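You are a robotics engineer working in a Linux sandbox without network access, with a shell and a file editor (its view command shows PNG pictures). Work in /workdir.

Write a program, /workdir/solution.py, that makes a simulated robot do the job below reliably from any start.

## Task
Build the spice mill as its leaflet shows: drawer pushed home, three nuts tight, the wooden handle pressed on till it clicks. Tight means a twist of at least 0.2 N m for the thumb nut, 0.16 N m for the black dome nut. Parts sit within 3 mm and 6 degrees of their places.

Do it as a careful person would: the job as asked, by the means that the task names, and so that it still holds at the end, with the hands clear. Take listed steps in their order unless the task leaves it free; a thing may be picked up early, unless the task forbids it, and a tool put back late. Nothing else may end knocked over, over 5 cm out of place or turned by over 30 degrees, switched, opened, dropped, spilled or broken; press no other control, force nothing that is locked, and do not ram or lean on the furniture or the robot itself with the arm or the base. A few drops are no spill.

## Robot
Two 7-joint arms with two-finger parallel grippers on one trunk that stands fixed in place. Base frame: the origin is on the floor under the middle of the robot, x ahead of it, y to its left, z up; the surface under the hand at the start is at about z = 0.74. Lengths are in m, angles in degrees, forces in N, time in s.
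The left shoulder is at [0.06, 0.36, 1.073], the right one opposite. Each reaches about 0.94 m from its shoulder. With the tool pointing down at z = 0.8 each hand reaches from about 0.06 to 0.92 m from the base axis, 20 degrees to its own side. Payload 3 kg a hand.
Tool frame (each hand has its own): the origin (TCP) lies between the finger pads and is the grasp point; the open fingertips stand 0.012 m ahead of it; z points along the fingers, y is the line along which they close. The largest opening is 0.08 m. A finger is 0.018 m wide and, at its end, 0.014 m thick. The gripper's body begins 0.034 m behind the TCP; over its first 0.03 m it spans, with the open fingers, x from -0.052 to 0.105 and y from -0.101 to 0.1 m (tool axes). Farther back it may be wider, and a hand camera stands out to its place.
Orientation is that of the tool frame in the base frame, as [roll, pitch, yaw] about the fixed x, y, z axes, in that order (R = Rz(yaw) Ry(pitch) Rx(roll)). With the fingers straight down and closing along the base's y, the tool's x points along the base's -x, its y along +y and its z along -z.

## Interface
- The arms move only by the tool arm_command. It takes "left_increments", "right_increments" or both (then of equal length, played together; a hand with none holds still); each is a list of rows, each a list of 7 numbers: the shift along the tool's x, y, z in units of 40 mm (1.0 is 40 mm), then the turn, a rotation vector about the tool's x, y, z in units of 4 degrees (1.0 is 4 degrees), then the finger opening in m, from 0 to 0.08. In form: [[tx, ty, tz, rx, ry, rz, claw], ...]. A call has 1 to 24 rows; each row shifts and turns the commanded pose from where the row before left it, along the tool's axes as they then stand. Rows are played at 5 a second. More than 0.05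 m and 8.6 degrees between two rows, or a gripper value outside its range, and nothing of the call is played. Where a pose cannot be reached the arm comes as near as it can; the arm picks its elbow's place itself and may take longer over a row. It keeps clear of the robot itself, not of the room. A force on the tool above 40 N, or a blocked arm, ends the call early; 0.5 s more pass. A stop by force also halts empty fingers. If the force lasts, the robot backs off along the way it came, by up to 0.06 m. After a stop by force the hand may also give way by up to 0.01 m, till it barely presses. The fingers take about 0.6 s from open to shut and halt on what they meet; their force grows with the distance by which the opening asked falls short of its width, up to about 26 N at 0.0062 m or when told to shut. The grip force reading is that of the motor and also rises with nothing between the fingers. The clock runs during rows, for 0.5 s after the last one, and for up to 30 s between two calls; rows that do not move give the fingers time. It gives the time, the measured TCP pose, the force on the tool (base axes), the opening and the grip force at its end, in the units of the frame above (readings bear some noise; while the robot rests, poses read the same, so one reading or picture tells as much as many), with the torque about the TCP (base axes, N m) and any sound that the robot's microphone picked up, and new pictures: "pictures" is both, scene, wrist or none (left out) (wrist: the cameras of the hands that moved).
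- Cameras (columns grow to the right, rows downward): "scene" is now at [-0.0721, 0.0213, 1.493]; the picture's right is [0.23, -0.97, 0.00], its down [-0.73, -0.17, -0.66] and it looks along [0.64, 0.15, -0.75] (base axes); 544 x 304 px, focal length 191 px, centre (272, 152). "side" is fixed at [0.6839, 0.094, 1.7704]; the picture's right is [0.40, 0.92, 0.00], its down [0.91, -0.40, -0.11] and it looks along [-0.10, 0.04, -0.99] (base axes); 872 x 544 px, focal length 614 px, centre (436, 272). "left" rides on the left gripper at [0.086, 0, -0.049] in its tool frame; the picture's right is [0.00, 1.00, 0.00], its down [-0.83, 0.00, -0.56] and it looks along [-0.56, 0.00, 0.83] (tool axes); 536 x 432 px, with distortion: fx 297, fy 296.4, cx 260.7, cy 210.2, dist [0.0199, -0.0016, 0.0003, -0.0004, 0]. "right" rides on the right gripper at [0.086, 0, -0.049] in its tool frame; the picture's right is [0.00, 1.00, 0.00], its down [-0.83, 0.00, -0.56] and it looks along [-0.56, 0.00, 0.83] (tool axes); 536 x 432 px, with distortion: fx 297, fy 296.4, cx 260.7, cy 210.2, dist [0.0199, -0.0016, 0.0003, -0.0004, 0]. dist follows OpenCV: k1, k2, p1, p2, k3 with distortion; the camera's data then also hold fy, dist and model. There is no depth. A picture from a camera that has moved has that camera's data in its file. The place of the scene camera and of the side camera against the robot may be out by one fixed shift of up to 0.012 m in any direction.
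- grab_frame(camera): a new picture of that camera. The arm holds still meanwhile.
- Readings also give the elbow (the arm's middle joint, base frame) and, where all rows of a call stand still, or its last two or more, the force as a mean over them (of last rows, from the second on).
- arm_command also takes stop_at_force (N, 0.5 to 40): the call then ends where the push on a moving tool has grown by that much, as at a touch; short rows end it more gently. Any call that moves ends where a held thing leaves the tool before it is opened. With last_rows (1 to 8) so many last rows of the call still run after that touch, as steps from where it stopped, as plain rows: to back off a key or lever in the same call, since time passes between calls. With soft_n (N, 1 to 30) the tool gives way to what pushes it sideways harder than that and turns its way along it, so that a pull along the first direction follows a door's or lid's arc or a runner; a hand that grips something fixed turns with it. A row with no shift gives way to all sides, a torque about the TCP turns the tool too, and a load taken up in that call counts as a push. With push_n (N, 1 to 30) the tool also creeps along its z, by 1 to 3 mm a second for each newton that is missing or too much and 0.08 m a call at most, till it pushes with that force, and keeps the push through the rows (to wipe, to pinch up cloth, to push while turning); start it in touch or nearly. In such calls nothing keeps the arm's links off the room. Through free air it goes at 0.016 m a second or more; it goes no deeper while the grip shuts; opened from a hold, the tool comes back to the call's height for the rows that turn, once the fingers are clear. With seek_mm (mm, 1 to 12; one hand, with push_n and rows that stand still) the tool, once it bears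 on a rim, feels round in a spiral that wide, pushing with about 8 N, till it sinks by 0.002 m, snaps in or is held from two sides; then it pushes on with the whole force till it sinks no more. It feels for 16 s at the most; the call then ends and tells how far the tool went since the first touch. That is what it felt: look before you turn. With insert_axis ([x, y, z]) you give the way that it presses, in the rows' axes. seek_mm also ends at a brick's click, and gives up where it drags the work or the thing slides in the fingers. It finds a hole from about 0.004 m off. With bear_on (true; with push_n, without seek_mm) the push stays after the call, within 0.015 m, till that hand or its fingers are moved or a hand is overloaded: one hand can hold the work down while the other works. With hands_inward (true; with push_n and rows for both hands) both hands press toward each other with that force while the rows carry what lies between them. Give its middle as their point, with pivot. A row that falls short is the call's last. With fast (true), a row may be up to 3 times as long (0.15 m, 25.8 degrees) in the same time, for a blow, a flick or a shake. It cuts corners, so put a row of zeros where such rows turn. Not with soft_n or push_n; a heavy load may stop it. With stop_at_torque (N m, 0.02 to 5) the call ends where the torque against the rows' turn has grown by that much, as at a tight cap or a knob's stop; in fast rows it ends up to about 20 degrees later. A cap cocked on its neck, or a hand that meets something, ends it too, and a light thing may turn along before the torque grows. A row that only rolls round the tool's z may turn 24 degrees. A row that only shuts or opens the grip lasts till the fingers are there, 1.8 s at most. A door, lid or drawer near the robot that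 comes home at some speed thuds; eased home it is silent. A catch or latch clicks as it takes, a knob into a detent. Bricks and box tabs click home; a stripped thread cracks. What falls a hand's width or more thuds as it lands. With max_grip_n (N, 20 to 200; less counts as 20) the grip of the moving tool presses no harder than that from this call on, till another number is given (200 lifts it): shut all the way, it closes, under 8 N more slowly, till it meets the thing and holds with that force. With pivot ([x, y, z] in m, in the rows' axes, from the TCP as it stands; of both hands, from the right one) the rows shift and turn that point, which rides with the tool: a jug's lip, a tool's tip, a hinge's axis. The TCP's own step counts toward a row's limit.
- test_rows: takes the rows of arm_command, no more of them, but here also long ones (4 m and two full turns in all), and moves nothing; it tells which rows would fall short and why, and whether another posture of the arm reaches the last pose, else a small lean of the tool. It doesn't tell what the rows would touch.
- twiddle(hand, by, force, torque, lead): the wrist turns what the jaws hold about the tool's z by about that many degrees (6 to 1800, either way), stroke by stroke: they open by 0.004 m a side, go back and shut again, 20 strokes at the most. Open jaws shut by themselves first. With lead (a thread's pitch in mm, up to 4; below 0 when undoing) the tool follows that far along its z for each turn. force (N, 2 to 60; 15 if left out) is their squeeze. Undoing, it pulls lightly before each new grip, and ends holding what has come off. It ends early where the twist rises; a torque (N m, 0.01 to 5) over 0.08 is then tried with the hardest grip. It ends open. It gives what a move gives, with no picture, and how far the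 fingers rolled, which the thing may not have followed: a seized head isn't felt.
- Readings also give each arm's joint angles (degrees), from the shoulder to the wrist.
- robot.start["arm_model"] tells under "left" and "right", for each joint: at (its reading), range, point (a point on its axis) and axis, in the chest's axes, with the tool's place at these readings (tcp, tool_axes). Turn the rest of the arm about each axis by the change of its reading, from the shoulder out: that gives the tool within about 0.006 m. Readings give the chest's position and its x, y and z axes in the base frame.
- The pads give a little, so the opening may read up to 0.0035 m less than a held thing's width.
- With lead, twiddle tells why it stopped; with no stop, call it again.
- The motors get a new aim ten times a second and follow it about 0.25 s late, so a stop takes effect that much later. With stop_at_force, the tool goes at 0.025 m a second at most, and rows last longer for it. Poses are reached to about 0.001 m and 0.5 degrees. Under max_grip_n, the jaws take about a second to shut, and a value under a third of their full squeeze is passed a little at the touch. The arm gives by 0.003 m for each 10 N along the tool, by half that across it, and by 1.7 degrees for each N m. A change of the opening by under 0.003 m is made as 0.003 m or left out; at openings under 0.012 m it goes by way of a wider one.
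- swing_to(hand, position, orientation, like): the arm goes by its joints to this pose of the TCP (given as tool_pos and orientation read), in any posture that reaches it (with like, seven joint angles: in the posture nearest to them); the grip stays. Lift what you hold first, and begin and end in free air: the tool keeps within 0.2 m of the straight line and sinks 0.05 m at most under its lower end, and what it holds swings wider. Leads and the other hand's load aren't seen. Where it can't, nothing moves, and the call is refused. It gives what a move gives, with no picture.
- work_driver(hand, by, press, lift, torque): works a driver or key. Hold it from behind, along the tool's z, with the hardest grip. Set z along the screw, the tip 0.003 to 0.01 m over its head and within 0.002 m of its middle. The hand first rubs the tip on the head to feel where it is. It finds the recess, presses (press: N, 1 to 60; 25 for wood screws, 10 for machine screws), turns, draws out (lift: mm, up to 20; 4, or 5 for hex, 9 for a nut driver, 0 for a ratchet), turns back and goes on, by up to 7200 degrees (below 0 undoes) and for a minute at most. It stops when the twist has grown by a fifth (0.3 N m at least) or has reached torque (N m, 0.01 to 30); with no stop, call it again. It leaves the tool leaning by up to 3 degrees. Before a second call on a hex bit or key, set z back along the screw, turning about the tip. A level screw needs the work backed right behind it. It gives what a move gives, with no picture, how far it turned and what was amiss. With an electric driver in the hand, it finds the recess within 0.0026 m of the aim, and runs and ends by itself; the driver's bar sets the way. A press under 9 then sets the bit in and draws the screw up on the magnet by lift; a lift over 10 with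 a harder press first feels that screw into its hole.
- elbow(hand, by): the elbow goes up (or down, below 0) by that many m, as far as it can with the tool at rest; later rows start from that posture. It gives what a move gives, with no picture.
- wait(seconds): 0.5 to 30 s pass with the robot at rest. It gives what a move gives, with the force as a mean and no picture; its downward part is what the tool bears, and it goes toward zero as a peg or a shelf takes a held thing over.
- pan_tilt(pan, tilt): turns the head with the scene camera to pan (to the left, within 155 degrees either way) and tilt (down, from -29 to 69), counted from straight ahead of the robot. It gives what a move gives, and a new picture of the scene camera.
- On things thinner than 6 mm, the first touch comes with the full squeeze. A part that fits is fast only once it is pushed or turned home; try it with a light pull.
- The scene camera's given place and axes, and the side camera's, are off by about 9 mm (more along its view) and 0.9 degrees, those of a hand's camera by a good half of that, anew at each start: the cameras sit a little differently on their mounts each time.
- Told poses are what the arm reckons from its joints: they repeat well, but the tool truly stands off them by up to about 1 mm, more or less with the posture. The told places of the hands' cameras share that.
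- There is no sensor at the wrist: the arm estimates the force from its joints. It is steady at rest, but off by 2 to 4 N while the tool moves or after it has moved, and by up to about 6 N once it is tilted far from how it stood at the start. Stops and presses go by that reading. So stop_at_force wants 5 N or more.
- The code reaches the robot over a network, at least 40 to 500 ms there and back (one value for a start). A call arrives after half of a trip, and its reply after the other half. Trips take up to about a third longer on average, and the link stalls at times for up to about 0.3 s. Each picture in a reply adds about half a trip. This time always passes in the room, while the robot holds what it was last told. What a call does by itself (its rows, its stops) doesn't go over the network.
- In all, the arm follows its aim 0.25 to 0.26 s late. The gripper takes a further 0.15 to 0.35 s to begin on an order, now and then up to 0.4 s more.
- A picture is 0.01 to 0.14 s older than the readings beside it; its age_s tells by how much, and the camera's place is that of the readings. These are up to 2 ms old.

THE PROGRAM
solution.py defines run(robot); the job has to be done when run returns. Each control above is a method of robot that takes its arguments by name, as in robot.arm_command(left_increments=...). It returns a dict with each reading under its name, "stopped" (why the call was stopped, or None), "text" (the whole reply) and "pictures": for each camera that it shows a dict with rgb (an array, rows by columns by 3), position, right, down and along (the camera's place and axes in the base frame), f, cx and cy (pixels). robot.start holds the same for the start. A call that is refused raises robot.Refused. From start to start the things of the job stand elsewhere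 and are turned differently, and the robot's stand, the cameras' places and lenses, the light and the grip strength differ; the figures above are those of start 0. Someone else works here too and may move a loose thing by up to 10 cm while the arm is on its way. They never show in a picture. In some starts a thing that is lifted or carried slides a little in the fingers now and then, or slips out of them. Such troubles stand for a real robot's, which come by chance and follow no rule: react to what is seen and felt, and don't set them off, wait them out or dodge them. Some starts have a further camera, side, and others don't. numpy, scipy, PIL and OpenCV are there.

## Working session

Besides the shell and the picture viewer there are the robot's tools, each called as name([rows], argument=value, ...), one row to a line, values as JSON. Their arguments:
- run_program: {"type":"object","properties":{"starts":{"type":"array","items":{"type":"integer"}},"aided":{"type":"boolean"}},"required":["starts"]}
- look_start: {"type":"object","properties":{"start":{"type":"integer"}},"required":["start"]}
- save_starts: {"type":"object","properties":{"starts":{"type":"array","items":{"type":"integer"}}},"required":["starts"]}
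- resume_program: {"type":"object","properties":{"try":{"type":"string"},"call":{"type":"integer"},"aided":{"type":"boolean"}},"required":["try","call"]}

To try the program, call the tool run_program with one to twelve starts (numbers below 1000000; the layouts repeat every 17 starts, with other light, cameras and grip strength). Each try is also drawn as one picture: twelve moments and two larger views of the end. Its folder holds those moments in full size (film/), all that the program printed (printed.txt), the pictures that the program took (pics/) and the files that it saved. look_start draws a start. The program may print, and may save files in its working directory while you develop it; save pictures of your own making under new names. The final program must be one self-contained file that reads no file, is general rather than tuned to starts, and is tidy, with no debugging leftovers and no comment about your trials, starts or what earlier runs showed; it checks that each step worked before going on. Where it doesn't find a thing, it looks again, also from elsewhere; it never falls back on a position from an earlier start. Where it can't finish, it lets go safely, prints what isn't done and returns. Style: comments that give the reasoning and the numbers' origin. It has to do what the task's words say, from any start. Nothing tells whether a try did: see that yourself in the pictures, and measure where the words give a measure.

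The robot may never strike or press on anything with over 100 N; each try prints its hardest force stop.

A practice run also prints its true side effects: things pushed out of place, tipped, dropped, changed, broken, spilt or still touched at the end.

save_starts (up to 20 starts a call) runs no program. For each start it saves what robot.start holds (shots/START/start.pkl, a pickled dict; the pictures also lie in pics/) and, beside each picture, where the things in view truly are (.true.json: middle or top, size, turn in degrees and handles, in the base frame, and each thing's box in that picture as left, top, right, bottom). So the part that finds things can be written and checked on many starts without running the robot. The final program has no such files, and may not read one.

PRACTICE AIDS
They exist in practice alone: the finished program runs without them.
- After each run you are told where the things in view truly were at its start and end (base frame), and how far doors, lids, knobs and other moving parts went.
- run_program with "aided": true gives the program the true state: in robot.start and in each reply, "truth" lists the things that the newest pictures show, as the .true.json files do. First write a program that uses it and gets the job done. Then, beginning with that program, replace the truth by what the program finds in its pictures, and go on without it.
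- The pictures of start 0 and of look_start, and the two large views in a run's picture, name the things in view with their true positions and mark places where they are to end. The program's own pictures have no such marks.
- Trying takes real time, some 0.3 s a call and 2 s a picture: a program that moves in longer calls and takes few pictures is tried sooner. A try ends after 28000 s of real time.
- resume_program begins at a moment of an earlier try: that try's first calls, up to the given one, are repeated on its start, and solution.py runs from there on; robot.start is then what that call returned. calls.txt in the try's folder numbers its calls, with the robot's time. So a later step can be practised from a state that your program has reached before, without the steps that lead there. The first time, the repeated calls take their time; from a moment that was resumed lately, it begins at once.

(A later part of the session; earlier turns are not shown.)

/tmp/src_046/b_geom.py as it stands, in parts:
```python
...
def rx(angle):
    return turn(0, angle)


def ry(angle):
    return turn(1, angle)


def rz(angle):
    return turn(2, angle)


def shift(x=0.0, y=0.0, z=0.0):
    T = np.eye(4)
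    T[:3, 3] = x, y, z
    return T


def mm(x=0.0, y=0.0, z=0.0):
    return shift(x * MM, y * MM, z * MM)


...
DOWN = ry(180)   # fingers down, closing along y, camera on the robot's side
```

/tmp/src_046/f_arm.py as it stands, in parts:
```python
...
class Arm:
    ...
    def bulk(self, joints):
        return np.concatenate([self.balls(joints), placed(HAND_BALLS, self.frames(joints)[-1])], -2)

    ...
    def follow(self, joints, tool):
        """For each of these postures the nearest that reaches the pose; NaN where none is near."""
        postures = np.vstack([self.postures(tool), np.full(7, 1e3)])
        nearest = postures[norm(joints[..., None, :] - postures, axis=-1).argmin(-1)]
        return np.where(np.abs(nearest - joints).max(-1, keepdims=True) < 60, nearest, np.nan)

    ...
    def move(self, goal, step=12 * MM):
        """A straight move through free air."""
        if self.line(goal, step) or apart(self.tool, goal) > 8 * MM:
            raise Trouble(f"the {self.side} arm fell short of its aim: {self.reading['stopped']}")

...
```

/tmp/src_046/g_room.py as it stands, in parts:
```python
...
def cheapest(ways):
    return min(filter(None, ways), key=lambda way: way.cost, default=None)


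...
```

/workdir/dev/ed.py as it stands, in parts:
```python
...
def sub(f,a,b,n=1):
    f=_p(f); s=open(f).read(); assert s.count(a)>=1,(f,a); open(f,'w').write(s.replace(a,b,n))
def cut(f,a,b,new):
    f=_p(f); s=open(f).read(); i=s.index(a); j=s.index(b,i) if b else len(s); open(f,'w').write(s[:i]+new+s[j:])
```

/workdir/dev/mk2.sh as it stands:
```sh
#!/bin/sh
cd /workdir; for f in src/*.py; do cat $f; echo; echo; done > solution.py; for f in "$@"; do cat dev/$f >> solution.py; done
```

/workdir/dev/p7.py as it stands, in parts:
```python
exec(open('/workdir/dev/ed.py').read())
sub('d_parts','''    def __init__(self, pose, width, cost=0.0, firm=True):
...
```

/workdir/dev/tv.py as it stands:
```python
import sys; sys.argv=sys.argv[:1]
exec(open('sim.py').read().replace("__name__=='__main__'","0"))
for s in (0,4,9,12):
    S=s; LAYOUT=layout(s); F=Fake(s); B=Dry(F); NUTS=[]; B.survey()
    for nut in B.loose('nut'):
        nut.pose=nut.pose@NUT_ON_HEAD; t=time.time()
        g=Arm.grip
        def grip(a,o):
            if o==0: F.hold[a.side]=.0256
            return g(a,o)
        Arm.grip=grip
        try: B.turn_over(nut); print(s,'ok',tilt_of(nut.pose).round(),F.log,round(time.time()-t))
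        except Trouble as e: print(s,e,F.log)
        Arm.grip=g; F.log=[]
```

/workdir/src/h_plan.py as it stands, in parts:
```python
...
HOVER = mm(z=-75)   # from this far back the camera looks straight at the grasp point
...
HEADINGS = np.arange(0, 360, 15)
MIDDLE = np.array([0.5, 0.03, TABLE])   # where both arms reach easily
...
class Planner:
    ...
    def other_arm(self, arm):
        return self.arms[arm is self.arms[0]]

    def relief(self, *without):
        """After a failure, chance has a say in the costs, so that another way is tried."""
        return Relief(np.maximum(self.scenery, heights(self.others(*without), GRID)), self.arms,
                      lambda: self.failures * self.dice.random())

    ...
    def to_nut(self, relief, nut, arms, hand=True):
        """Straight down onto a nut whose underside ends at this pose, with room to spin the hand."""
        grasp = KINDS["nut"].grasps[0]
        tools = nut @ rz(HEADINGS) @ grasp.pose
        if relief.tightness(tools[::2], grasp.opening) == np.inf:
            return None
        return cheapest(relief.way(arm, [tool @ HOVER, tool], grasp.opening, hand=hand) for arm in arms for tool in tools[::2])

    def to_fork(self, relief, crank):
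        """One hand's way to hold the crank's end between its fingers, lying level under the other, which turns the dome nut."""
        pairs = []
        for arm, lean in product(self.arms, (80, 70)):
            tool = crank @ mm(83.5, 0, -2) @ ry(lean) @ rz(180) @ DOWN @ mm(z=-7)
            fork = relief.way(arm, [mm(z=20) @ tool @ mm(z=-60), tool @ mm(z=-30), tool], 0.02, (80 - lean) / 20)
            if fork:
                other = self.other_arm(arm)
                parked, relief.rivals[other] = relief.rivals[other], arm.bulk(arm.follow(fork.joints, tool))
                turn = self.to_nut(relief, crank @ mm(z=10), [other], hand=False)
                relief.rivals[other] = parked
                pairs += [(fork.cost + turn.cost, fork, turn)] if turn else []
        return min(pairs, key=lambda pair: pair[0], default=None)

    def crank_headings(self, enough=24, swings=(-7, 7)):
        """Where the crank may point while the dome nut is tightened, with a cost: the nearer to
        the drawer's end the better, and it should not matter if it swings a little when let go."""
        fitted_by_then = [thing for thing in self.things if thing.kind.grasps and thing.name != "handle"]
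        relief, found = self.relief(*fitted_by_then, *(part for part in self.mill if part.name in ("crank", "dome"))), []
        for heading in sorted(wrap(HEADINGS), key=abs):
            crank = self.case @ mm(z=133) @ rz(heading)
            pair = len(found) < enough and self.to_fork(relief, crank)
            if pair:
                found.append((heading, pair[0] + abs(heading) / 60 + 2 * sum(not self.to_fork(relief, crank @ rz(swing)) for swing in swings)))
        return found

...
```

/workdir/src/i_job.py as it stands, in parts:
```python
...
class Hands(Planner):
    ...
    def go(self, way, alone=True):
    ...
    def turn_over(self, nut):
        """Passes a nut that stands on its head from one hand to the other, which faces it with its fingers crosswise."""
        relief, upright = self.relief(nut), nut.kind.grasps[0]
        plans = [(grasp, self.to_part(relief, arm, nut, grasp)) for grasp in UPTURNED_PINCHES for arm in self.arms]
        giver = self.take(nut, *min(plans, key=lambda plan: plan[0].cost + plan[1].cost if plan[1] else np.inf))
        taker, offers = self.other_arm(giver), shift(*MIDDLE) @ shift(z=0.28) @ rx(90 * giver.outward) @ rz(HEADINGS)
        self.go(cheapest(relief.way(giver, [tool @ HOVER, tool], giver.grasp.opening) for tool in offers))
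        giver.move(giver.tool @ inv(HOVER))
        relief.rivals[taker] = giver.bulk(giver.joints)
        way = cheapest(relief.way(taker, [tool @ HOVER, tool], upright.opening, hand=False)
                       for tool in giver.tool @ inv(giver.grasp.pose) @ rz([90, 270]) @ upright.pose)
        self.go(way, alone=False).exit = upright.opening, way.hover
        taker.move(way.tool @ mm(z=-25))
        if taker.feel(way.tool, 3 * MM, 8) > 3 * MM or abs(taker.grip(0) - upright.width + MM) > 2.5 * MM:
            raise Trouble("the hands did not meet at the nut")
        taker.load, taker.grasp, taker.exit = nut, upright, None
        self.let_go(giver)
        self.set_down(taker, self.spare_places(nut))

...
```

```bash
cd /workdir; cat src/f_arm.py src/d_parts.py; cat dev/h2.py; cat dev/ed.py
```

```text
# ---------------------------------------------------------------------------
# The arms.  Link lengths and joint ranges are those of robot.start["arm_model"].
# ---------------------------------------------------------------------------

UPPER_ARM = np.array([0.0825, 0, 0.316])
FOREARM = np.array([-0.0825, 0, 0.384])
WRIST, HAND = 0.088, 0.207
JOINT_RANGE = np.array([[-164, 164], [-99, 99], [-164, 164], [6, 174], [-164, 164], [-33, 179], [-209, 119]])

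# Balls (x, y, z, radius in mm) that cover the right arm's links, by the frame they ride on.  The left arm is its mirror image.
BALLS = {
    0: [(0, 0, 130, 65), (0, 0, 210, 65)],
    1: [(-82, 0, -60, 65), (0, -55, 0, 62), (0, 55, 0, 62)],
    2: [(-82, 0, 90, 62), (-82, 0, 170, 62)],
    3: [(0, 55, -160, 48), (0, 85, -110, 35), (0, 90, -60, 38), (0, 80, 0, 55)],
    4: [(0, 0, 0, 58), (-88, 0, -25, 55), (-88, 0, 25, 52)],
    5: [(0, 0, -135, 50), (0, -58, -120, 36), (0, 58, -120, 36)],
}
HAND_BALLS = np.array([(0, -55, -65, 55), (0, 55, -65, 55), (80, 0, -50, 35), (0, 0, -10, 35)]) * MM
COMPASS = unit(np.array([d for d in product((-1, 0, 1), (-1, 0, 1), (-1, 0)) if any(d)]))

# The gripper, from the task's figures and the hand cameras' view of the fingers.
PALM = Shape([Box((-28, 28), (-102, 102), (-100, -34)), Box((-52, -28), (-22, 22), (-100, -45)),
              Box((28, 68), (-12, 12), (-62, -34)), Box((68, 107), (-18, 18), (-72, -32))], step=6)
PALM_POINTS = np.vstack([PALM.skin[:, :3], PALM.edges[::2, :3]])
FINGER = [((-9, 9), (0, 14), (-6, 12)), ((-10, 10), (7, 21), (-15, -6)),
          ((-10, 10), (12, 27), (-24, -15)), ((-10, 10), (18, 33), (-34, -24))]


@lru_cache(None)
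def fingers(opening):
    """The shape of both fingers at an opening in whole mm."""
    return Shape([Box(x, sorted(side * (opening / 2 + np.array(y))), z)
                  for x, y, z in FINGER for side in (-1, 1)], step=5)


def finger_points(opening):
    return fingers(round(opening / MM)).edges[:, :3]


def placed(balls, frame):
    centres = apply(frame, balls[:, :3])
    return np.concatenate([centres, np.broadcast_to(balls[:, 3:], centres[..., :1].shape)], -1)


class Arm:
    def __init__(self, robot, side):
        self.robot, self.side, self.reading = robot, side, robot.start
        self.outward = 1 if side == "left" else -1
        # The left arm counts its odd joints the other way round.
        self.signs = np.where(np.arange(7) % 2, 1, -self.outward)
        self.tool, self.claw = self.read_tool, self.opening
        self.shoulder = np.zeros(3)
        self.shoulder = self.tool[:3, 3] - self.frames(self.joints)[-1][:3, 3]
        self.park = shift(0.3, 0.36 * self.outward, 1.15) @ DOWN
        self.park_joints = min(self.postures(self.park), key=self.strain)
        self.mount, self.cast = np.eye(4), None   # the camera's true place against its told one, and its colour cast
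        self.cameras = []                         # its told places against the tool's
        self.load = self.grasp = None             # the thing held, and how
        self.exit = None                          # the opening and the pose by which to leave a tight place
        self.heard = False

    @property
    def read_tool(self):
        rotation = Rotation.from_euler("xyz", self.reading[self.side + "_orientation"], degrees=True)
        return pose(self.reading[self.side + "_tool_pos"], rotation.as_matrix())

    @property
    def joints(self):
        return np.array(self.reading[self.side + "_joint angles"])

    @property
    def opening(self):
        return self.reading[self.side + "_gripper_width"]

    def frames(self, joints):
        """Upper arm, elbow before and after its joint, wrist likewise, and tool."""
        q = joints * self.signs
        frames = [shift(*self.shoulder) @ rz(q[..., 0]) @ ry(q[..., 1])]
        frames.append(frames[-1] @ rz(q[..., 2]) @ shift(*UPPER_ARM))
        frames.append(frames[-1] @ ry(q[..., 3]))
        frames.append(frames[-1] @ shift(*FOREARM) @ rz(q[..., 4]))
        frames.append(frames[-1] @ ry(q[..., 5]))
        frames.append(frames[-1] @ shift(-WRIST) @ rz(q[..., 6]) @ shift(z=HAND))
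        return frames

    def balls(self, joints):
        frames = self.frames(joints)
        return np.concatenate([placed(np.array(balls) * MM * [1, -self.outward, 1, 1], frames[k])
                               for k, balls in BALLS.items()], -2)

    def bulk(self, joints):
        return np.concatenate([self.balls(joints), placed(HAND_BALLS, self.frames(joints)[-1])], -2)

    def postures(self, tool):
        """All postures that reach a pose, in closed form for each angle of the last joint."""
        q7 = np.arange(*JOINT_RANGE[6], 2.0) * self.signs[6]
        wrist = tool @ shift(z=-HAND) @ rz(-q7) @ shift(WRIST)
        reach = np.einsum("nji,nj->ni", wrist[:, :3, :3], wrist[:, :3, 3] - self.shoulder)
        a, b = norm(UPPER_ARM), norm(FOREARM)
        with np.errstate(invalid="ignore"):
            q4 = np.degrees(np.arccos(((reach ** 2).sum(1) - a * a - b * b) / (2 * a * b))
                            + np.arctan2(*UPPER_ARM[::2]) - np.arctan2(*FOREARM[::2]))
            along = (ry(-q4)[:, :3, :3] @ UPPER_ARM + FOREARM)[:, 2]
            half = np.degrees(np.arccos(along / np.hypot(reach[:, 0], reach[:, 2])))
        found = []
        for bend, flip in product((1, -1), repeat=2):
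            q6 = np.degrees(np.arctan2(-reach[:, 0], reach[:, 2])) + bend * half
            x, y, _ = np.einsum("nij,nj->in", ry(q6)[:, :3, :3], reach)
            q5 = 180 - np.degrees(np.arctan2(y, x))
            R = wrist @ ry(-q6) @ rz(-q5) @ ry(-q4)
            q123 = np.degrees([np.arctan2(flip * R[:, 1, 2], flip * R[:, 0, 2]),
                               flip * np.arccos(np.clip(R[:, 2, 2], -1, 1)),
                               np.arctan2(flip * R[:, 2, 1], -flip * R[:, 2, 0])])
            found.append(np.c_[q123.T, q4, q5, q6, q7] * self.signs)
        middle = JOINT_RANGE.mean(1)
        q = middle + wrap(np.vstack(found) - middle)
        # Rows need some play at each joint; at 26 degrees the elbow is straight.
        return q[(self.play(q) > 6).all(1) & (q[:, 3] > 42)]

    def follow(self, joints, tool):
        """For each of these postures the nearest that reaches the pose; NaN where none is near."""
        postures = np.vstack([self.postures(tool), np.full(7, 1e3)])
        nearest = postures[norm(joints[..., None, :] - postures, axis=-1).argmin(-1)]
        return np.where(np.abs(nearest - joints).max(-1, keepdims=True) < 60, nearest, np.nan)

    @staticmethod
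    def play(joints):
        return np.minimum(joints - JOINT_RANGE[:, 0], JOINT_RANGE[:, 1] - joints)

    def strain(self, joints):
        """Small for an upright elbow that is well bent, and joints far from their ends."""
        ease = ((joints[..., [0, 2, 4]] / [90, 45, 140]) ** 2).sum(-1)
        cramp = (np.maximum(0, 1 - self.play(joints) / 25) ** 2).sum(-1)
        return ease + 2 * cramp + np.maximum(0, (70 - joints[..., 3]) / 20) ** 2

    def call(self, control, **arguments):
        try:
            self.reading = getattr(self.robot, control)(**arguments)
        except self.robot.Refused as refusal:
            raise Refusal(f"the {self.side} arm refused: {refusal}") from None
        self.tool = self.read_tool
        self.heard |= any(word in str(self.reading.get("heard")) for word in ("snap", "click"))
        if self.load and (self.opening < self.grasp.width / 2 or "left the tool" in str(self.reading["stopped"])):
            name, self.load = self.load.name, None
            raise Trouble(f"the {name} slipped out of the fingers")
        return self.reading["stopped"]

    def swing(self, joints, tool, halvings=2):
        """swing_to has its own idea of what is clear; where it finds no way, it is led along this one by halves."""
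        angles = Rotation.from_matrix(tool[:3, :3]).as_euler("xyz", degrees=True)
        try:
            if self.call("swing_to", hand=self.side, position=tool[:3, 3].tolist(), orientation=angles.tolist(), like=joints.tolist()):
                raise Trouble(f"the {self.side} arm's swing ended early: {self.reading['stopped']}")
        except Refusal:
            if not halvings:
                raise
            middle = (self.joints + joints) / 2
            self.swing(middle, self.frames(middle)[-1], halvings - 1)
            self.swing(joints, tool, halvings - 1)

    def rows(self, poses, **options):
        """Plays the steps from pose to pose; returns why they stopped, if they did."""
        steps = [inv(a) @ b for a, b in zip(poses, poses[1:])]
        rows = [[*(s[:3, 3] / 0.04).tolist(), *(np.degrees(rotvec(s)) / 4).tolist(), self.claw] for s in steps]
        for first in range(0, len(rows), 24):
            if self.call("arm_command", **{self.side + "_increments": rows[first:first + 24]}, **options):
                return self.reading["stopped"]
        if apart(self.tool, poses[-1]) < 1.5 * MM:   # steps are truer than the reading, which is noisy
            self.tool = poses[-1]
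        return None

    def line(self, goal, step=12 * MM, **options):
        return self.rows([self.tool, *steps_to(self.tool, goal, step), goal], **options)

    def move(self, goal, step=12 * MM):
        """A straight move through free air."""
        if self.line(goal, step) or apart(self.tool, goal) > 8 * MM:
            raise Trouble(f"the {self.side} arm fell short of its aim: {self.reading['stopped']}")

    def feel(self, goal, step=2 * MM, force=6):
        """A slow move that ends at a touch; returns how far short of the goal it ended."""
        self.line(goal, step, stop_at_force=force)
        return apart(self.tool, goal)

    def grip(self, opening):
        if abs(opening - self.claw) > MM or abs(opening - self.opening) > 3 * MM:
            self.claw = float(np.clip(opening, 0, 0.08))
            self.rows([self.tool] * 2)
        return self.opening

    def leave(self):
        """Backs out of a tight place, letting go of all but a load."""
        if self.exit:
            (opening, goal), self.exit = self.exit, None
            if not self.load:
                self.grip(opening)
            self.move(goal)

    def look(self):
        """A picture.  The camera's told place is steadier than the tool's, so it gives the tool's too."""
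        view = View(self.robot.grab_frame(camera=self.side)["pictures"][self.side], self)
        offset = inv(self.read_tool @ CAMERA) @ view.told
        self.cameras.append(np.r_[offset[:3, 3], rotvec(offset)])
        self.tool = view.told @ inv(CAMERA @ twist(np.mean(self.cameras, 0)))
        return view
# ---------------------------------------------------------------------------
# The kit.  Sizes were measured in close pictures of the parts.  Each origin
# is the middle of the underside; the case's +x is its open end.
# ---------------------------------------------------------------------------

CASE = Shape([Box((-78, 78), (-55, 55), (0, 12), "black"), Box((-72, 72), (-47.5, 47.5), (12, 50), "walnut"),
              Box((-78, 78), (-55, 55), (50, 64), "walnut")]
             + [Lathe([(0, 64), (6, 64), (6, 105), (3, 105), (3, 124), (0, 124)], "steel", mm(x)) for x in (-64, 64)],
             [Box((-40, 90), (-28, 28), (12, 50)), rod(23.4, 56, 64), rod(4.3, 50, 56)], step=3)
DRAWER = Shape([Box((-63.5, 38), (-27.5, 27.5), (0, 35.5), "wood"), Box((38, 44.4), (-27.5, 27.5), (0, 35.5), "walnut"),
                Lathe([(0, 44.4), (4, 44.4), (4, 55.5), (8.5, 55.5), (8.5, 64.5), (0, 64.5)], "brass",
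                      mm(z=17.7) @ ry(90))],
               [Box((-60, 34.5), (-24, 24), (3, 35.5))], step=3)
RING = Shape([tube(17.2, 22.7, 0, 21, "iron")])
SPINDLE = Shape([Lathe([(0, 0), (4, 0), (4, 8), (15.6, 8), (8.2, 25), (0, 25)], "iron"), rod(4, 25, 82, "steel"),
                 Box((-3, 3), (-3, 3), (82, 91), "steel"), rod(3, 91, 103.5, "steel")])
HOPPER = Shape([Lathe([(23.5, 0), (29, 0), (29, 14), (46, 38), (46, 40), (43, 40), (22, 15), (22, 13)], "copper")], step=3)
BAR = Shape([Box((-76, 76), (-11, 11), (0, 8), "black")], [rod(4.6, 0, 8), rod(3.9, 0, 8, at=mm(-64)), rod(3.9, 0, 8, at=mm(64))])
NUT = Shape([Lathe([(4, 0), (7.3, 0), (7.3, 5.2), (12.9, 5.2), (12.9, 15), (4, 15)], "brass")])
WASHER = Shape([tube(5, 13, 0, 4, "white")])
COLLAR = Shape([tube(4.7, 12.3, 0, 15, None), tube(4.7, 12.3, 15, 15.5, "steel")])
CRANK = Shape([Box((-12, 12), (-12, 12), (0, 10), "red"), Box((12, 91), (-7, 7), (0, 4), "red"), rod(3, 4, 22, "steel", mm(83.5))],
              [Box((-3.4, 3.4), (-3.4, 3.4), (0, 10))])
DOME = Shape([Lathe([(3, 0), (12.7, 0), (12.7, 12), (11.5, 16.5), (9.5, 18.5), (6.5, 20.5), (3.5, 21.6), (0, 22), (0, 15), (3, 15)], "black")])
HANDLE = Shape([Lathe([(2.8, 0), (9, 0), (9, 18.5), (14, 22.65), (14, 31), (13.4, 33), (12.3, 34.5), (10.5, 35.5), (0, 36), (0, 20), (2.8, 20)], "wood")])
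REST = Shape([Box((-35, -25), (-80, 80), (0, 14), "wood"), Box((25, 35), (-80, 80), (0, 14), "wood"), Box((-25, 25), (-7, 7), (0, 7), "wood")], step=3)
HOLDER = Shape([Box((-25, 25), (-25, 25), (0, 18), "wood")], [rod(5, 0, 18)], step=3)


def lying(shape, height, roll=0.0, pitch=0.0):
    """The pose of a shape that is rolled and pitched, with its middle so many mm above the table."""
    return mm(z=height) @ ry(pitch) @ rx(roll) @ shift(*-shape.middle)


def on_side(a, b):
    """The pose of a round part that lies on two (radius, height) points of its outline, the first at the origin."""
    return ry(np.degrees(np.arctan2(b[1] - a[1], b[0] - a[0]))) @ mm(-a[0], 0, -a[1])


class Grasp:
    """The tool's pose in a part's frame, and the part's width there in mm.
    A grasp that is not `firm` serves only to move the part about on the table."""

    def __init__(self, pose, width, cost=0.0, firm=True, room=10):
        self.pose, self.width, self.cost, self.firm = pose, width * MM, cost, firm
        self.opening = (width + room) * MM


def fingertips(tip, lean=0, x=0, spin=0):
    """The tool with its fingertips' lowest corner `tip` mm up.  A positive lean lifts the camera."""
    a = np.radians(lean)
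    return mm(x, 0, tip + 12 * np.cos(a) + 9 * abs(np.sin(a))) @ rz(spin) @ ry(lean) @ DOWN


def pinches(width, tip, leans, x=0, spins=(0,), cost=0, firm=True):
    return [Grasp(fingertips(tip, lean, x, spin), width, cost + (lean / 25) ** 2, firm) for lean in leans for spin in spins]


def round_pinches(width, tip):
    """Beyond these leans the camera or the hand's back would meet the table.  Out of
    a tight corner, a round part is taken off its middle by fingers that are hardly open."""
    return (pinches(width, tip, (0, 15, -12, -21, 28, 40, 50))
            + [Grasp(fingertips(tip, lean, x), width, 6, False, 6) for lean in (0, -21, 28, 50) for x in (-5, 5)])


def side_pinches(rest, width, x, slants=((50, 0), (40, 0), (-21, 180), (25, 0), (0, 0), (0, 180), (25, 180))):
    """Pinches of a part that lies on its side.  To stand it up, the hand has to lean both there and on the mill."""
    return [Grasp(inv(rest) @ fingertips(1.5, lean, x, spin), width, 6 + rank / 2) for rank, (lean, spin) in enumerate(slants)]


def pin_pinches():
    """The crank's pin between the fingertips, which may lean to either side of the crank by as much as it has rolled over."""
    return [Grasp(mm(83.5, 0, 5 + 9 * abs(np.sin(np.radians(lean)))) @ rz(spin) @ ry(lean) @ DOWN @ mm(z=-12), 6, 3 + abs(lean) / 50, False)
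            for lean in (0, 19, -19, 38, 52) for spin in (90, 270)]


class Kind:
    """`period` is the turn after which a part looks the same (0 if it is round).  `rests` are the ways it may
    lie about, and `tumbles` further ones after a mishap.  A find needs the `least` evidence,
    which is about half of what such a part shows in a survey."""

    def __init__(self, name, shape, period, grasps=(), rests=(np.eye(4),), tumbles=(), count=1, least=0.3):
        self.name, self.shape, self.period, self.count, self.least = name, shape, period, count, least
        self.grasps = sorted(grasps, key=lambda grasp: grasp.cost)
        self.rests, self.tumbles = ([shift(*-apply(T, shape.middle[None])[0, :2]) @ T for T in poses] for poses in (rests, tumbles))
        self.turns = rz(np.arange(0, 360, period or 15))


class Thing:
    def __init__(self, kind, pose):
        self.kind, self.name, self.shape, self.pose = kind, kind.name, kind.shape, pose
        self.turned = 0   # how far a nut has been screwed on

    @property
    def middle(self):
        return apply(self.pose, self.shape.middle[None])[0]

    @property
    def doubt(self):
        """How far it may be from where the finder puts it, in mm and degrees.  The crank may lean on other things."""
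        heading = 3 if self.kind.period else 8 if tilt_of(self.pose) > 20 else 0
        return np.array((2, 2, 3, 8, 6, 4) if self.name == "crank" else (2, 2, 0, 0, 0, heading), float)


# Fingers stay clear of what a part sinks into or is laid on, and the palm stays above the spindle's top.
HANDLE_LIES, SPINDLE_LIES = on_side((9, 0), (14, 22.65)), on_side((15.6, 8), (3, 103.5))
NUT_LIES, DOME_LIES = on_side((12.9, 5.2), (12.9, 15)), on_side((12.7, 0), (12.7, 12))
ON_RAILS, NUT_ON_HEAD = (np.eye(4), mm(z=14)), mm(z=15) @ rx(180)
UPTURNED_PINCHES = [Grasp(inv(NUT_ON_HEAD) @ fingertips(1.5, lean), 26.6, 12 + abs(lean) / 15, False) for lean in (0, 15, -12, 28)]
KINDS = {kind.name: kind for kind in (
    Kind("case", CASE, 180, least=0.2),
    # The hopper is wider than the jaws, so it is pinched by its wall, which slopes by 36 degrees.
    Kind("hopper", HOPPER, 0, [Grasp(mm(0, -45, 40) @ rx(36) @ rz(spin) @ DOWN, 6.5) for spin in (0, 180)],
         tumbles=[on_side((29, 0), (46, 38))], least=0.2),
    Kind("drawer", DRAWER, 360, pinches(56, 15, (-20, -12), 34, (180,)) + pinches(56, 15, (30, 42), 34, cost=1)
         + pinches(56, 15, (0, 30), -5, (0, 180), 3) + pinches(10, 27.5, (0, 25), 39.5, (90, 270), 4, False), least=0.17),
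    Kind("bar", BAR, 180, pinches(22, 1.2, (0, 15), 40, (180,)) + pinches(22, 1.2, (0, 15, 37), 40, cost=0.5), ON_RAILS),
    # A crank that has rolled over is held by its pin, or by the ends of its hub above the arm, and laid flat.
    Kind("crank", CRANK, 360, pinches(24, 2, (0, 15, -15, 28, 40)) + pinches(24, 2, (0, 15, -15, 28, 40, 50), spins=(180,)) + pinches(14, 1, (0, 25), 45, (0, 180), 3)
         + pin_pinches() + pinches(24, 5, (0, 20, -20, 37, -37), spins=(90, 270), cost=3, firm=False),
         [lying(CRANK, *way) for way in ((11,), (26,), (21, 0, 11), (15, 38), (15, -38), (22, 38, -8), (22, -38, -8))], least=0.26),
    # At 37 degrees a corner of the fingertip is right under the grasp point.
    Kind("washer", WASHER, 0, pinches(25.5, 1, (0, 37)), ON_RAILS),
    Kind("ring", RING, 0, round_pinches(45.5, 10), least=0.26),
    Kind("nut", NUT, 0, round_pinches(26.6, 4.5) + side_pinches(NUT_LIES, 26.6, 7) + UPTURNED_PINCHES,
         tumbles=[NUT_LIES, NUT_ON_HEAD, on_side((7.3, 0), (12.9, 5.2))], count=2),
    Kind("spindle", SPINDLE, 0, round_pinches(8, 63) + side_pinches(SPINDLE_LIES, 8, 44),
         tumbles=[SPINDLE_LIES, on_side((4, 0), (15.6, 5.2))], least=0.17),
    Kind("dome", DOME, 0, round_pinches(25.4, 3) + side_pinches(DOME_LIES, 25.4, 12), tumbles=[DOME_LIES]),
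    Kind("collar", COLLAR, 0, round_pinches(24.6, 4), least=0.2),
    Kind("rest", REST, 180, least=0.2),
    Kind("holder", HOLDER, 90, least=0.2),
    # The handle lies on its head and the end of its stem, so the hand leans both there and on the mill.
    # At a negative lean the camera sees the pin from the side and cannot tell how far off it is.
    Kind("handle", HANDLE, 0, [Grasp(mm(z=27) @ ry(lean) @ DOWN @ mm(z=-2.5), 28, cost)
                               for lean, cost in ((52, 0), (66, 0), (38, 1), (78, 1.5), (105, 4), (-52, 5), (-66, 6), (-38, 6), (-78, 7), (-105, 8))]
         + side_pinches(HANDLE_LIES, 38, 15.6, product((0, 25), (90, 270))), [HANDLE_LIES], [np.eye(4)], least=0.24),
)}


# Sideways offsets in mm to try when a part meets a rim: the closest holes here take a part from 0.7 mm off.
NUDGES = np.array([(r * np.cos(a), r * np.sin(a)) for r, n in ((1, 6), (2, 10), (3.1, 12), (4.4, 15)) for a in np.arange(n) * 2 * np.pi / n])


class Step:
    """A part's seat in the frame of what it goes `on`, the pose in which the hand lets go of it, and the way in mm
    back from there to where it is clear of the mill.  `slack` is its play when let go, in mm and degrees.
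    It has `sunk` when it is within so many mm of that pose, which is well below the last rim that it can meet.
    On a rim it may `search` so many mm to the sides."""

    def __init__(self, name, seat, back, leave=np.eye(4), sweeps=((0, 0),), slack=(0.5, 0.5, 2, 0, 0, 0), sunk=5, search=5, on="case"):
        self.kind, self.seat, self.leave, self.sunk = KINDS[name], seat, leave @ seat, sunk * MM
        self.nudges = NUDGES[norm(NUDGES, axis=1) < search]
        self.sweeps, self.swivel, self.slack, self.on = sweeps, np.abs(sweeps).max(), slack, on
        self.back = np.array(back if np.ndim(back) else (0, 0, back)) * MM


# The leaflet's order.  Nuts slide on till 6 mm over their seats, where the thread begins.  A sweep is the
# turn in which a part is set on and that to which it is then swivelled: the bar has two studs to meet, and
# the crank's square hole, with 15 degrees of play, must drop over the square somewhere within 77 degrees.
CRANK_SLACK = (0.5, 0.5, 1.5, 1, 4, 6)
STEPS = [
    Step("drawer", mm(30, 0, 12), (64, 0, 0), mm(48, 0, 1), slack=(3, 0.7, 0.5, 0, 0, 1)),
    Step("ring", mm(z=56), 8, sunk=3.5),
    Step("spindle", mm(z=51), 27, slack=(0.3, 0.3, 2, 1, 1, 0), sunk=3.3),
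    Step("hopper", mm(z=64), 92),
    Step("bar", mm(z=105), 51, sweeps=((0, 0), (1.3, 1.3), (-1.3, -1.3))),
    Step("nut", mm(64, 0, 113), 6.4, mm(z=5.6), sunk=3),
    Step("nut", mm(-64, 0, 113), 6.4, mm(z=5.6), sunk=3),
    Step("washer", mm(z=113), 43),
    Step("collar", mm(z=117), 39),
    Step("crank", mm(z=133), 23, sweeps=((-39, 38),), slack=CRANK_SLACK),
    Step("dome", mm(z=143), 7, mm(z=6), sunk=3.5),
    # A long search would turn the crank away under the handle.
    Step("handle", mm(83.5, 0, 4), 16, mm(z=2), slack=(0.7, 0.7, 4, 0, 0, 0), search=2.5, on="crank"),
]


# ---- dev harness: logs belief against truth
import pickle, time, traceback, builtins
LOG = open('log.txt', 'w')
def L(*a): builtins.print(*a, file=LOG, flush=True)
def print(*a): L('PRINT', *a); builtins.print(*a)
NM={'case':'mill case','drawer':'mill drawer','ring':'grinding ring','spindle':'mill spindle','hopper':'copper hopper','bar':'bridge bar','washer':'nylon washer','collar':'steel collar','crank':'red crank','nut':'thumb nut','dome':'black dome nut','handle':'wooden crank handle','rest':'mill parts rest','holder':'spindle holder'}
class Spy:
    def __init__(s, r): s.r=r; s.start=r.start; s.Refused=r.Refused; s.n=N0; s.pics={}; s.truth=[]; s.last=r.start
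    def __getattr__(s, k):
        def f(**kw):
            try: R=getattr(s.r,k)(**kw)
            except s.Refused as e: L('REFUSED',k,e); raise
            s.n+=1
            if R.get('truth'): s.truth=R['truth']
            if k!='grab_frame': s.last=R
            else: s.pics[kw['camera']]=s.pics.get(kw['camera'],0)+1
            h=kw.get('hand') or ('left' if 'left_increments' in kw else 'right')
            st=R.get('stopped')
            if k!='grab_frame': TRACE.append((s.n,k,h,R[h+'_joint angles'],R[h+'_tool_pos'],R[h+'_elbow'],R[h+'_contact_force'],kw.get('like'),st))
            if k=='twiddle' or (st and 'force on the tool changed' not in st) or R.get('heard') or 'push_n' in kw:
                L(f'    #{s.n}',k,h,R.get(h+'_contact_force'),st and st[:110],R.get('heard') or '',R.get('fingers rolled',''))
            return R
        return f
def vs(spy, t, frame=None):
    c=[x for x in spy.truth if x['name']==NM[t.name]]
    if not c: return 'no truth'
    x=min(c,key=lambda x:norm(np.array(x['centre'])-t.middle)); d=(t.middle-x['centre'])*1e3
    out=f"err {d.round(1).tolist()}"
    if t.kind.period: out+=f" yaw {wrap(yaw_of(t.pose)-x['yaw'],t.kind.period):.1f}"
    return out+f" tilt {tilt_of(t.pose):.0f}/{x['tilt']}"
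def wrapm(cls, name, after):
    old=getattr(cls,name)
    def f(self,*a,**k):
        r=old(self,*a,**k); after(self,r,*a,**k); return r
    setattr(cls,name,f)
ATTEMPTS=4; SPY=None; N0=0; STATE=None; VIEWS=[]; TRACE=[]
def m_after(self,r,things,views,*a,**k):
    if len(views)>1 and r and things[0].name!='case': return
    e=[evidence(things,views,self.others(*things),t) for t in(1,0)]
    L(f'   #{SPY.n} measure {things[0].name}x{len(things)} {len(views)}v edge {e[0]:.2f} col {e[1]/(e[0]+1e-9):.2f} {"ok" if r else "NO"}',vs(SPY,things[0]))
wrapm(Builder,'measure',m_after)
def yaws():
    t={x['name']:x['yaw'] for x in SPY.truth}; d,s,c,m=(t.get(n,np.nan) for n in('black dome nut','mill spindle','red crank','mill case'))
    return f'd-s {wrap(d-s):.0f} s-c {wrap(s-c,90):.0f} c-m {wrap(c-m):.0f}'
wrapm(Builder,'examine',lambda s,r,p: L(f'  #{SPY.n} examined {p.name}',vs(SPY,p),f'heading {yaw_of(p.pose@ry(-45)):.0f}'))
wrapm(Builder,'see_crank',lambda s,r,*a: L('   crank',round(s.crank_heading,1),yaws()))
wrapm(Builder,'inspect',lambda s,r,arm,step: L('   inspect',step.kind.name,r.round(1).tolist()))
wrapm(Builder,'survey',lambda s,r: L(f'  #{SPY.n} survey missing',[k.name for k in KINDS.values() if sum(t.kind is k for t in s.others())<k.count],s.case[:2,3].round(3),round(yaw_of(s.case))))
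wrapm(Builder,'take',lambda s,r,part,grasp,way: L(f'  #{SPY.n} took {part.name} {r.side} lean {tilt_of(r.tool@DOWN):.0f} width {r.opening*1e3:.1f} cost {way.cost:.1f}'))
wrapm(Builder,'set_down',lambda s,r,*a: L(f'  #{SPY.n} set down'))
wrapm(Builder,'case_move',lambda s,r: L('  case move',r and (r[2][-1][:2,3].round(3),round(yaw_of(r[2][-1])),r[1].arm.side)))
wrapm(Arm,'feel',lambda s,r,*a,**k: r>.0005 and L(f'    #{SPY.n} feel short {r*1e3:.1f}'))
_fit=fit
def fit(things,views,doubt,others=(),frame=None):
    T=things[0].pose; _fit(things,views,doubt,others,frame)
    if len(views)==1:
        VIEWS.append((SPY.n,views[0].arm.side,views[0].pose,[(t.name,t.pose) for t in things],T,dict(opening=views[0].arm.opening,others=[(t.name,t.pose) for t in others])))
        if frame is not None and any(a.load is things[0] for a in B.arms):
            D=inv(frame)@things[0].pose@inv(T)@frame; L(f'   #{SPY.n} in hand',(D[:3,3]*1e3).round(1).tolist(),np.degrees(rotvec(D)).round(1).tolist(),f'ev {evidence(things,views,others):.2f}',vs(SPY,things[0]))
def keep(self,step):
    st=dict(n=SPY.n,things=[(t.name,t.pose) for t in self.things],mill=[(t.name,t.pose) for t in self.mill],table=self.table,scenery=self.scenery,
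            arms=[(a.mount,a.cast,a.cameras,a.claw,a.shoulder) for a in self.arms],step=STEPS.index(step))
    pickle.dump(st,open(f'state{st["step"]}.pkl','wb'))
_build=Builder.build
def build(self,step):
    L(f'== #{SPY.n} t={SPY.last["t"]:.0f}',step.kind.name)
    if not self.failures: keep(self,step)
    return _build(self,step)
Builder.build=build
_rows=Arm.rows
def rows(self,poses,**k):
    r=_rows(self,poses,**k)
    if len(poses) in(6,8) and self.claw==0 and not self.load and not k and len(B.mill)==12: L(f'    #{SPY.n} wrench',round(B.mill[-1].turned),np.dot(self.reading.get(B.other_arm(self).side+'_mean force',[0,0,0]),B.fitted('crank').pose[:3,1]*.0835).round(2),self.joints.round().astype(int).tolist())
    return r
Arm.rows=rows
wrapm(Builder,'move_case',lambda s,r,*a: L('  case moved',s.case[:2,3].round(3),round(yaw_of(s.case),1)))
TOPPLE={}
_take=Builder.take
def take(self,part,grasp,way):
    arm=_take(self,part,grasp,way)
    if part.name in TOPPLE:
        a,z=TOPPLE.pop(part.name); R=self.relief()
        if a: self.go(cheapest(R.way(arm,[shift(*arm.tool[:3,3])@mm(z=z)@rz(h)@ry(a)@DOWN],.06) for h in HEADINGS))
        else: arm.move(mm(z=z)@arm.tool)
        arm.claw=.06; arm.load=None; arm.rows([arm.tool]*6); arm.move(mm(z=30)@arm.tool); raise Trouble('test drop')
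    return arm
Builder.take=take
def run(robot):
    global SPY,B
    SPY=Spy(robot); B=Builder(SPY); left=list(STEPS); t0=time.process_time()
    try:
        if STATE:
            B.things,B.mill=([Thing(KINDS[n],T) for n,T in STATE[k]] for k in('things','mill')); B.table,B.scenery=STATE['table'],STATE['scenery']
            for a,x in zip(B.arms,STATE['arms']): a.mount,a.cast,a.cameras,a.claw,a.shoulder=x
            left=left[STATE['step']:]
        while left and B.persist(left[0]): left.pop(0)
        B.rest()
        print("Not done: " + ", ".join(step.kind.name for step in left) if left else "The mill is built.", f'{SPY.n} calls, t={SPY.last["t"]:.0f}, cpu {time.process_time()-t0:.0f}')
    except Exception: print(traceback.format_exc()[-900:])
    pickle.dump(VIEWS,open('views.pkl','wb')); pickle.dump(TRACE,open('trace.pkl','wb'))
import os
os.chdir('/workdir')
def _p(f): return f if os.path.exists(f) else f'src/{f}.py'
def sub(f,a,b,n=1):
    f=_p(f); s=open(f).read(); assert s.count(a)>=1,(f,a); open(f,'w').write(s.replace(a,b,n))
def cut(f,a,b,new):
    f=_p(f); s=open(f).read(); i=s.index(a); j=s.index(b,i) if b else len(s); open(f,'w').write(s[:i]+new+s[j:])
```

```bash
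cd /workdir; cat > /tmp/e1.py <<'EOF'
exec(open('/workdir/dev/ed.py').read())
cut('i_job','        taker, offers = self.other_arm(giver)','        taker.move(way.tool @ mm(z=-25))',
'''        _, offer, way = self.to_handover(relief, giver, upright) or (0, None, None)
        self.go(offer).move(offer.tool)
        taker = self.go(way, alone=False)
        taker.exit = upright.opening, way.hover
''')
cut('h_plan','    def to_fork(','    def crank_headings(',
'''    def two_handed(self, relief, ways, second):
        """The cheapest pair of one of these ways and the other hand's way, as `second` plans it, with their cost."""
        pairs = []
        for first in filter(None, ways):
            other = self.other_arm(first.arm)
            parked, relief.rivals[other] = relief.rivals[other], first.arm.bulk(first.arm.follow(first.joints, first.tool))
            way = second(other, first.tool)
            relief.rivals[other] = parked
            pairs += [(first.cost + way.cost, first, way)] if way else []
        return min(pairs, key=lambda pair: pair[0], default=None)

    def to_fork(self, relief, crank):
        """One hand's way to hold the crank's end between its fingers, lying level under the other, which turns the dome nut."""
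        tools = {lean: crank @ mm(83.5, 0, -2) @ ry(lean) @ rz(180) @ DOWN @ mm(z=-7) for lean in (80, 70)}
        forks = [relief.way(arm, [mm(z=20) @ tool @ mm(z=-60), tool @ mm(z=-30), tool], 0.02, (80 - lean) / 20)
                 for arm in self.arms for lean, tool in tools.items()]
        return self.two_handed(relief, forks, lambda arm, _: self.to_nut(relief, crank @ mm(z=10), [arm], hand=False))

    def to_handover(self, relief, giver, grasp):
        """One hand's way to hold its load out to the other, which faces it and takes it with its fingers crosswise."""
        def taking(arm, offered):
            tools = offered @ inv(giver.grasp.pose) @ rz([90, 270]) @ grasp.pose
            return cheapest(relief.way(arm, [tool @ HOVER, tool], grasp.opening, hand=False) for tool in tools)

        offers = [shift(*MIDDLE) @ shift(z=0.28) @ rz(heading) @ rx(90 * giver.outward) @ rz(spin)
                  for heading in (0, -25, 25) for spin in HEADINGS[::2]]
        return self.two_handed(relief, [relief.way(giver, [tool @ HOVER, tool], giver.grasp.opening) for tool in offers], taking)

''')
sub('i_job','"""Passes a nut that stands on its head from one hand to the other, which faces it with its fingers crosswise."""','"""Stands a nut that is on its head upright, by passing it from one hand to the other."""')
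EOF
python3 /tmp/e1.py; dev/mk2.sh; cd dev; time timeout 500 python3 tv.py
```

```text
0 ok 0.0 ['ASIDE nut [ 0.43 -0.01]'] 4
0 ok 0.0 ['ASIDE nut [0.4  0.07]'] 3
4 ok 0.0 ['ASIDE nut [ 0.67 -0.04]'] 3
4 ok 0.0 ['ASIDE nut [0.37 0.16]'] 2
9 ok 0.0 ['ASIDE nut [0.44 0.06]'] 3
9 ok 0.0 ['ASIDE nut [0.39 0.12]'] 2
12 ok 0.0 ['ASIDE nut [ 0.58 -0.03]'] 2
12 ok 0.0 ['ASIDE nut [0.36 0.  ]'] 2
/workdir/src/i_job.py:42: UserWarning: Gimbal lock detected. Setting third angle to zero since it is not possible to uniquely determine all angles.
  self.travel(way.arm, way.joints, way.hover)
/workdir/src/f_arm.py:139: UserWarning: Gimbal lock detected. Setting third angle to zero since it is not possible to uniquely determine all angles.
  self.reading = getattr(self.robot, control)(**arguments)

real	0m21.416s
user	0m26.817s
sys	0m0.433s
```

```bash
cd /workdir; cat src/b_geom.py src/c_shape.py
```

```text
# ---------------------------------------------------------------------------
# Poses are 4 x 4 matrices; lengths are in m and angles in degrees.
# ---------------------------------------------------------------------------

def turn(axis, angle):
    """Rotation about the axis 0, 1 or 2; an array of angles gives a stack."""
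    a = np.radians(angle)
    i, j = (axis + 1) % 3, (axis + 2) % 3
    T = np.tile(np.eye(4), np.shape(a) + (1, 1))
    T[..., i, i] = T[..., j, j] = np.cos(a)
    T[..., j, i] = np.sin(a)
    T[..., i, j] = -np.sin(a)
    return T


def rx(angle):
    return turn(0, angle)


def ry(angle):
    return turn(1, angle)


def rz(angle):
    return turn(2, angle)


def shift(x=0.0, y=0.0, z=0.0):
    T = np.eye(4)
    T[:3, 3] = x, y, z
    return T


def mm(x=0.0, y=0.0, z=0.0):
    return shift(x * MM, y * MM, z * MM)


def pose(position, rotation):
    T = shift(*position)
    T[:3, :3] = rotation
    return T


def twist(v):
    """The pose of a shift v[:3] with a rotation vector v[3:] (radians)."""
    T = np.tile(np.eye(4), v.shape[:-1] + (1, 1))
    T[..., :3, :3], T[..., :3, 3] = Rotation.from_rotvec(v[..., 3:]).as_matrix(), v[..., :3]
    return T


def apply(T, points):
    return points @ np.swapaxes(T[..., :3, :3], -1, -2) + T[..., None, :3, 3]


def rotvec(T):
    return Rotation.from_matrix(T[:3, :3]).as_rotvec()


def angle_of(T):
    return np.degrees(norm(rotvec(T)))


def yaw_of(T):
    return np.degrees(np.arctan2(T[1, 0], T[0, 0]))


def tilt_of(T):
    return np.degrees(np.arccos(np.clip(T[2, 2], -1, 1)))


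def apart(A, B):
    return norm(A[:3, 3] - B[:3, 3])


def wrap(angle, period=360):
    return (angle + period / 2) % period - period / 2


def unit(v):
    return v / np.maximum(norm(v, axis=-1, keepdims=True), 1e-12)


def between(A, B, share):
    """The pose part of the way from A to B, straight and turning evenly."""
    T = A @ twist(np.r_[0, 0, 0, share * rotvec(inv(A) @ B)])
    T[:3, 3] = A[:3, 3] + share * (B[:3, 3] - A[:3, 3])
    return T


def steps_to(A, B, step):
    """Poses after A up to B, at most `step` and 5 degrees apart."""
    count = 1 + int(max(apart(A, B) / step, angle_of(inv(A) @ B) / 5))
    return [between(A, B, (k + 1) / count) for k in range(count)]


DOWN = ry(180)   # fingers down, closing along y, camera on the robot's side
# ---------------------------------------------------------------------------
# Shapes.  They are written in mm and serve both for finding a thing in a
# picture (edges, colours) and for keeping clear of it (distances).
# ---------------------------------------------------------------------------

def spread(a, b, step):
    """Evenly spaced points along the line from a to b."""
    n = max(1, int(round(norm(np.subtract(b, a)) / step)))
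    return a + np.multiply.outer((np.arange(n) + 0.5) / n, np.subtract(b, a))


# Mean and spread of each material's log brightness, log red to green and log
# blue to green, all against the table's, as the hand cameras show them.
COLOURS = {
    "wood": ((-0.1, 0.06, -0.1), (0.45, 0.035, 0.06)),
    "walnut": ((-0.75, 0.1, 0.03), (0.3, 0.05, 0.1)),
    "black": ((-1.05, -0.22, 0.36), (0.4, 0.07, 0.11)),
    "iron": ((-0.85, -0.14, 0.22), (0.5, 0.06, 0.11)),
    "steel": ((-0.3, -0.07, 0.19), (0.4, 0.06, 0.08)),
    "brass": ((-0.75, 0.12, -0.68), (0.5, 0.09, 0.28)),
    "copper": ((-1.0, 0.45, -0.33), (0.6, 0.18, 0.2)),
    "red": ((-0.8, 0.85, 0.16), (0.4, 0.28, 0.14)),
    "white": ((0.45, -0.08, 0.12), (0.2, 0.04, 0.06)),
}
BARE = (-0.2, 0, 0), (0.5, 0.025, 0.045)   # the same for the table itself


class Box:
    def __init__(self, x, y, z, colour="black"):
        self.low, self.high = np.array([x, y, z], float).T * MM
        self.colour = colour

    def distance(self, p):
        d = np.maximum(self.low - p, p - self.high)
        return norm(np.maximum(d, 0), axis=-1) + np.minimum(d.max(-1), 0)

    def edges(self, step):
        """Rows of a point and the edge's direction there."""
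        rows = []
        for axis in range(3):
            for side in product((False, True), repeat=2):
                a = np.where(np.insert(side, axis, False), self.high, self.low)
                b = np.where(np.insert(side, axis, True), self.high, self.low)
                rows += [np.r_[p, unit(b - a)] for p in spread(a, b, step)]
        return np.array(rows)

    def skin(self, step):
        """Rows of a point and the outward normal."""
        rows = []
        for axis, out in product(range(3), (-1, 1)):
            ticks = [spread([a], [b], step)[:, 0] for a, b in zip(self.low, self.high)]
            ticks[axis] = [self.high[axis] if out > 0 else self.low[axis]]
            rows += [np.r_[p, out * np.eye(3)[axis]] for p in product(*ticks)]
        return np.array(rows)


class Lathe:
    """A closed (radius, height) outline, counter-clockwise, turned about z."""

    def __init__(self, outline, colour=None, at=np.eye(4)):
        self.corners = np.array(outline, float) * MM
        self.sides = np.roll(self.corners, -1, 0) - self.corners
        self.normals = unit(np.c_[self.sides[:, 1], np.zeros(len(outline)), -self.sides[:, 0]])
        self.sharp = (self.normals * np.roll(self.normals, 1, 0)).sum(1) < np.cos(np.radians(34))
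        self.colour, self.at = colour, at
        r, z = self.corners[:, 0].max(), self.corners[:, 1]
        hull = apply(at, np.array(list(product((-r, r), (-r, r), (z.min(), z.max())))))
        self.low, self.high = hull.min(0), hull.max(0)

    def distance(self, p):
        p = (p - self.at[:3, 3]) @ self.at[:3, :3]
        r, z = np.hypot(p[..., 0], p[..., 1]), p[..., 2]
        nearest, inside = np.full(r.shape, np.inf), np.zeros(r.shape, bool)
        for (r0, z0), (dr, dz) in zip(self.corners, self.sides):
            if r0 == 0 and dr == 0:
                continue
            t = np.clip(((r - r0) * dr + (z - z0) * dz) / (dr * dr + dz * dz), 0, 1)
            nearest = np.minimum(nearest, np.hypot(r - r0 - t * dr, z - z0 - t * dz))
            if dz:
                inside ^= ((z > z0) != (z > z0 + dz)) & (r < r0 + (z - z0) * dr / dz)
        return np.where(inside, -nearest, nearest)

    def ring(self, r, z, direction, count):
        R = (self.at @ rz((np.arange(count) + 0.5) * 360 / count))[:, :3]
        return np.c_[R @ [r, 0, z, 1], R @ np.r_[direction, 0]]

    def edges(self, step):
        return np.vstack([self.ring(r, z, [0, 1, 0], max(16, int(2 * np.pi * r / step)))
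                          for r, z in self.corners[self.sharp] if r > 0])

    def bands(self, step):
        """Radius, height and outward normal along the outline."""
        return [(r, z, normal) for corner, side, normal in zip(self.corners, self.sides, self.normals)
                for r, z in spread(corner, corner + side, step) if r > 0]

    def skin(self, step):
        return np.vstack([self.ring(r, z, normal, max(4, int(2 * np.pi * r / step))) for r, z, normal in self.bands(step)])

    def curved(self, step):
        """The skin every 6 degrees, both round the axis and across the soft corners."""
        soft = [(*self.corners[k], unit(normal)) for k in np.flatnonzero(~self.sharp)
                for normal in spread(self.normals[k - 1], self.normals[k], np.radians(6))]
        return np.vstack([self.ring(r, z, normal, 60) for r, z, normal in self.bands(step) + soft if abs(normal[2]) < 0.99])


def rod(radius, z0, z1, colour=None, at=np.eye(4)):
    return Lathe([(0, z0), (radius, z0), (radius, z1), (0, z1)], colour, at)


def tube(bore, radius, z0, z1, colour):
    return Lathe([(bore, z0), (radius, z0), (radius, z1), (bore, z1)], colour)


class Shape:
    """Solids less cuts, with sample points on the edges and on the skin."""

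    def __init__(self, solids, cuts=(), step=2):
        self.solids, self.cuts, self.step = solids, cuts, step * MM
        self.matt = [s for s in solids if s.colour]   # a mirror has no colour, and its edges do not show
        self.low = np.min([s.low for s in solids], 0)
        self.high = np.max([s.high for s in solids], 0)
        self.middle, self.radius = (self.low + self.high) / 2, norm(self.high - self.low) / 2

    def distance(self, p, within=0.03):
        """Signed distance of points; all that is farther reads as `within`."""
        d = np.full(p.shape[:-1], within)
        for solid in self.solids:
            near = ((p > solid.low - within) & (p < solid.high + within)).all(-1)
            if near.any():
                d[near] = np.minimum(d[near], solid.distance(p[near]))
        for cut in self.cuts:
            near = ((p > cut.low) & (p < cut.high)).all(-1)
            if near.any():
                d[near] = np.maximum(d[near], -cut.distance(p[near]))
        return d

    @cached_property
    def edges(self):
        """Of the eight points round a real edge, an odd number of pairs is solid."""
        rows = np.vstack([s.edges(self.step) for s in [*self.matt, *self.cuts]])
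        u = unit(np.cross(rows[:, 3:], [0.31, 0.53, 0.79]))
        v = np.cross(rows[:, 3:], u)
        a = np.radians(np.arange(0, 360, 7.5))[:, None, None]
        solid = (self.distance(rows[:, :3] + 0.2 * MM * (np.cos(a) * u + np.sin(a) * v), MM) < 0).mean(0)
        return rows[(solid > 0.05) & (solid < 0.95) & (np.abs(solid - 0.5) > 0.06)]

    def exposed(self, rows):
        out = 0.2 * MM * rows[:, 3:6]
        return (self.distance(rows[:, :3] + out, MM) > 0) & (self.distance(rows[:, :3] - out, MM) < 0)

    @cached_property
    def curved(self):
        """Points and normals all round the curved faces, for their outlines."""
        rows = np.vstack([s.curved(self.step) for s in self.matt if isinstance(s, Lathe)] + [np.zeros((0, 6))])
        return rows[self.exposed(rows)]

    @cached_property
    def skin(self):
        """Rows of a point, its normal and the number of its colour."""
        rows = np.vstack([np.insert(s.skin(2 * self.step), 6, [*COLOURS, None].index(s.colour), 1) for s in self.solids])
        return rows[self.exposed(rows)]

    @cached_property
    def dust(self):
        """Points that lie thick enough on the solids to leave no cell of a map out."""
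        rows = np.vstack([s.skin(1.3 * MM) for s in self.solids])
        return np.vstack([rows[self.distance(rows[:, :3], MM) < 0.1 * MM, :3], self.edges[:, :3]])
```

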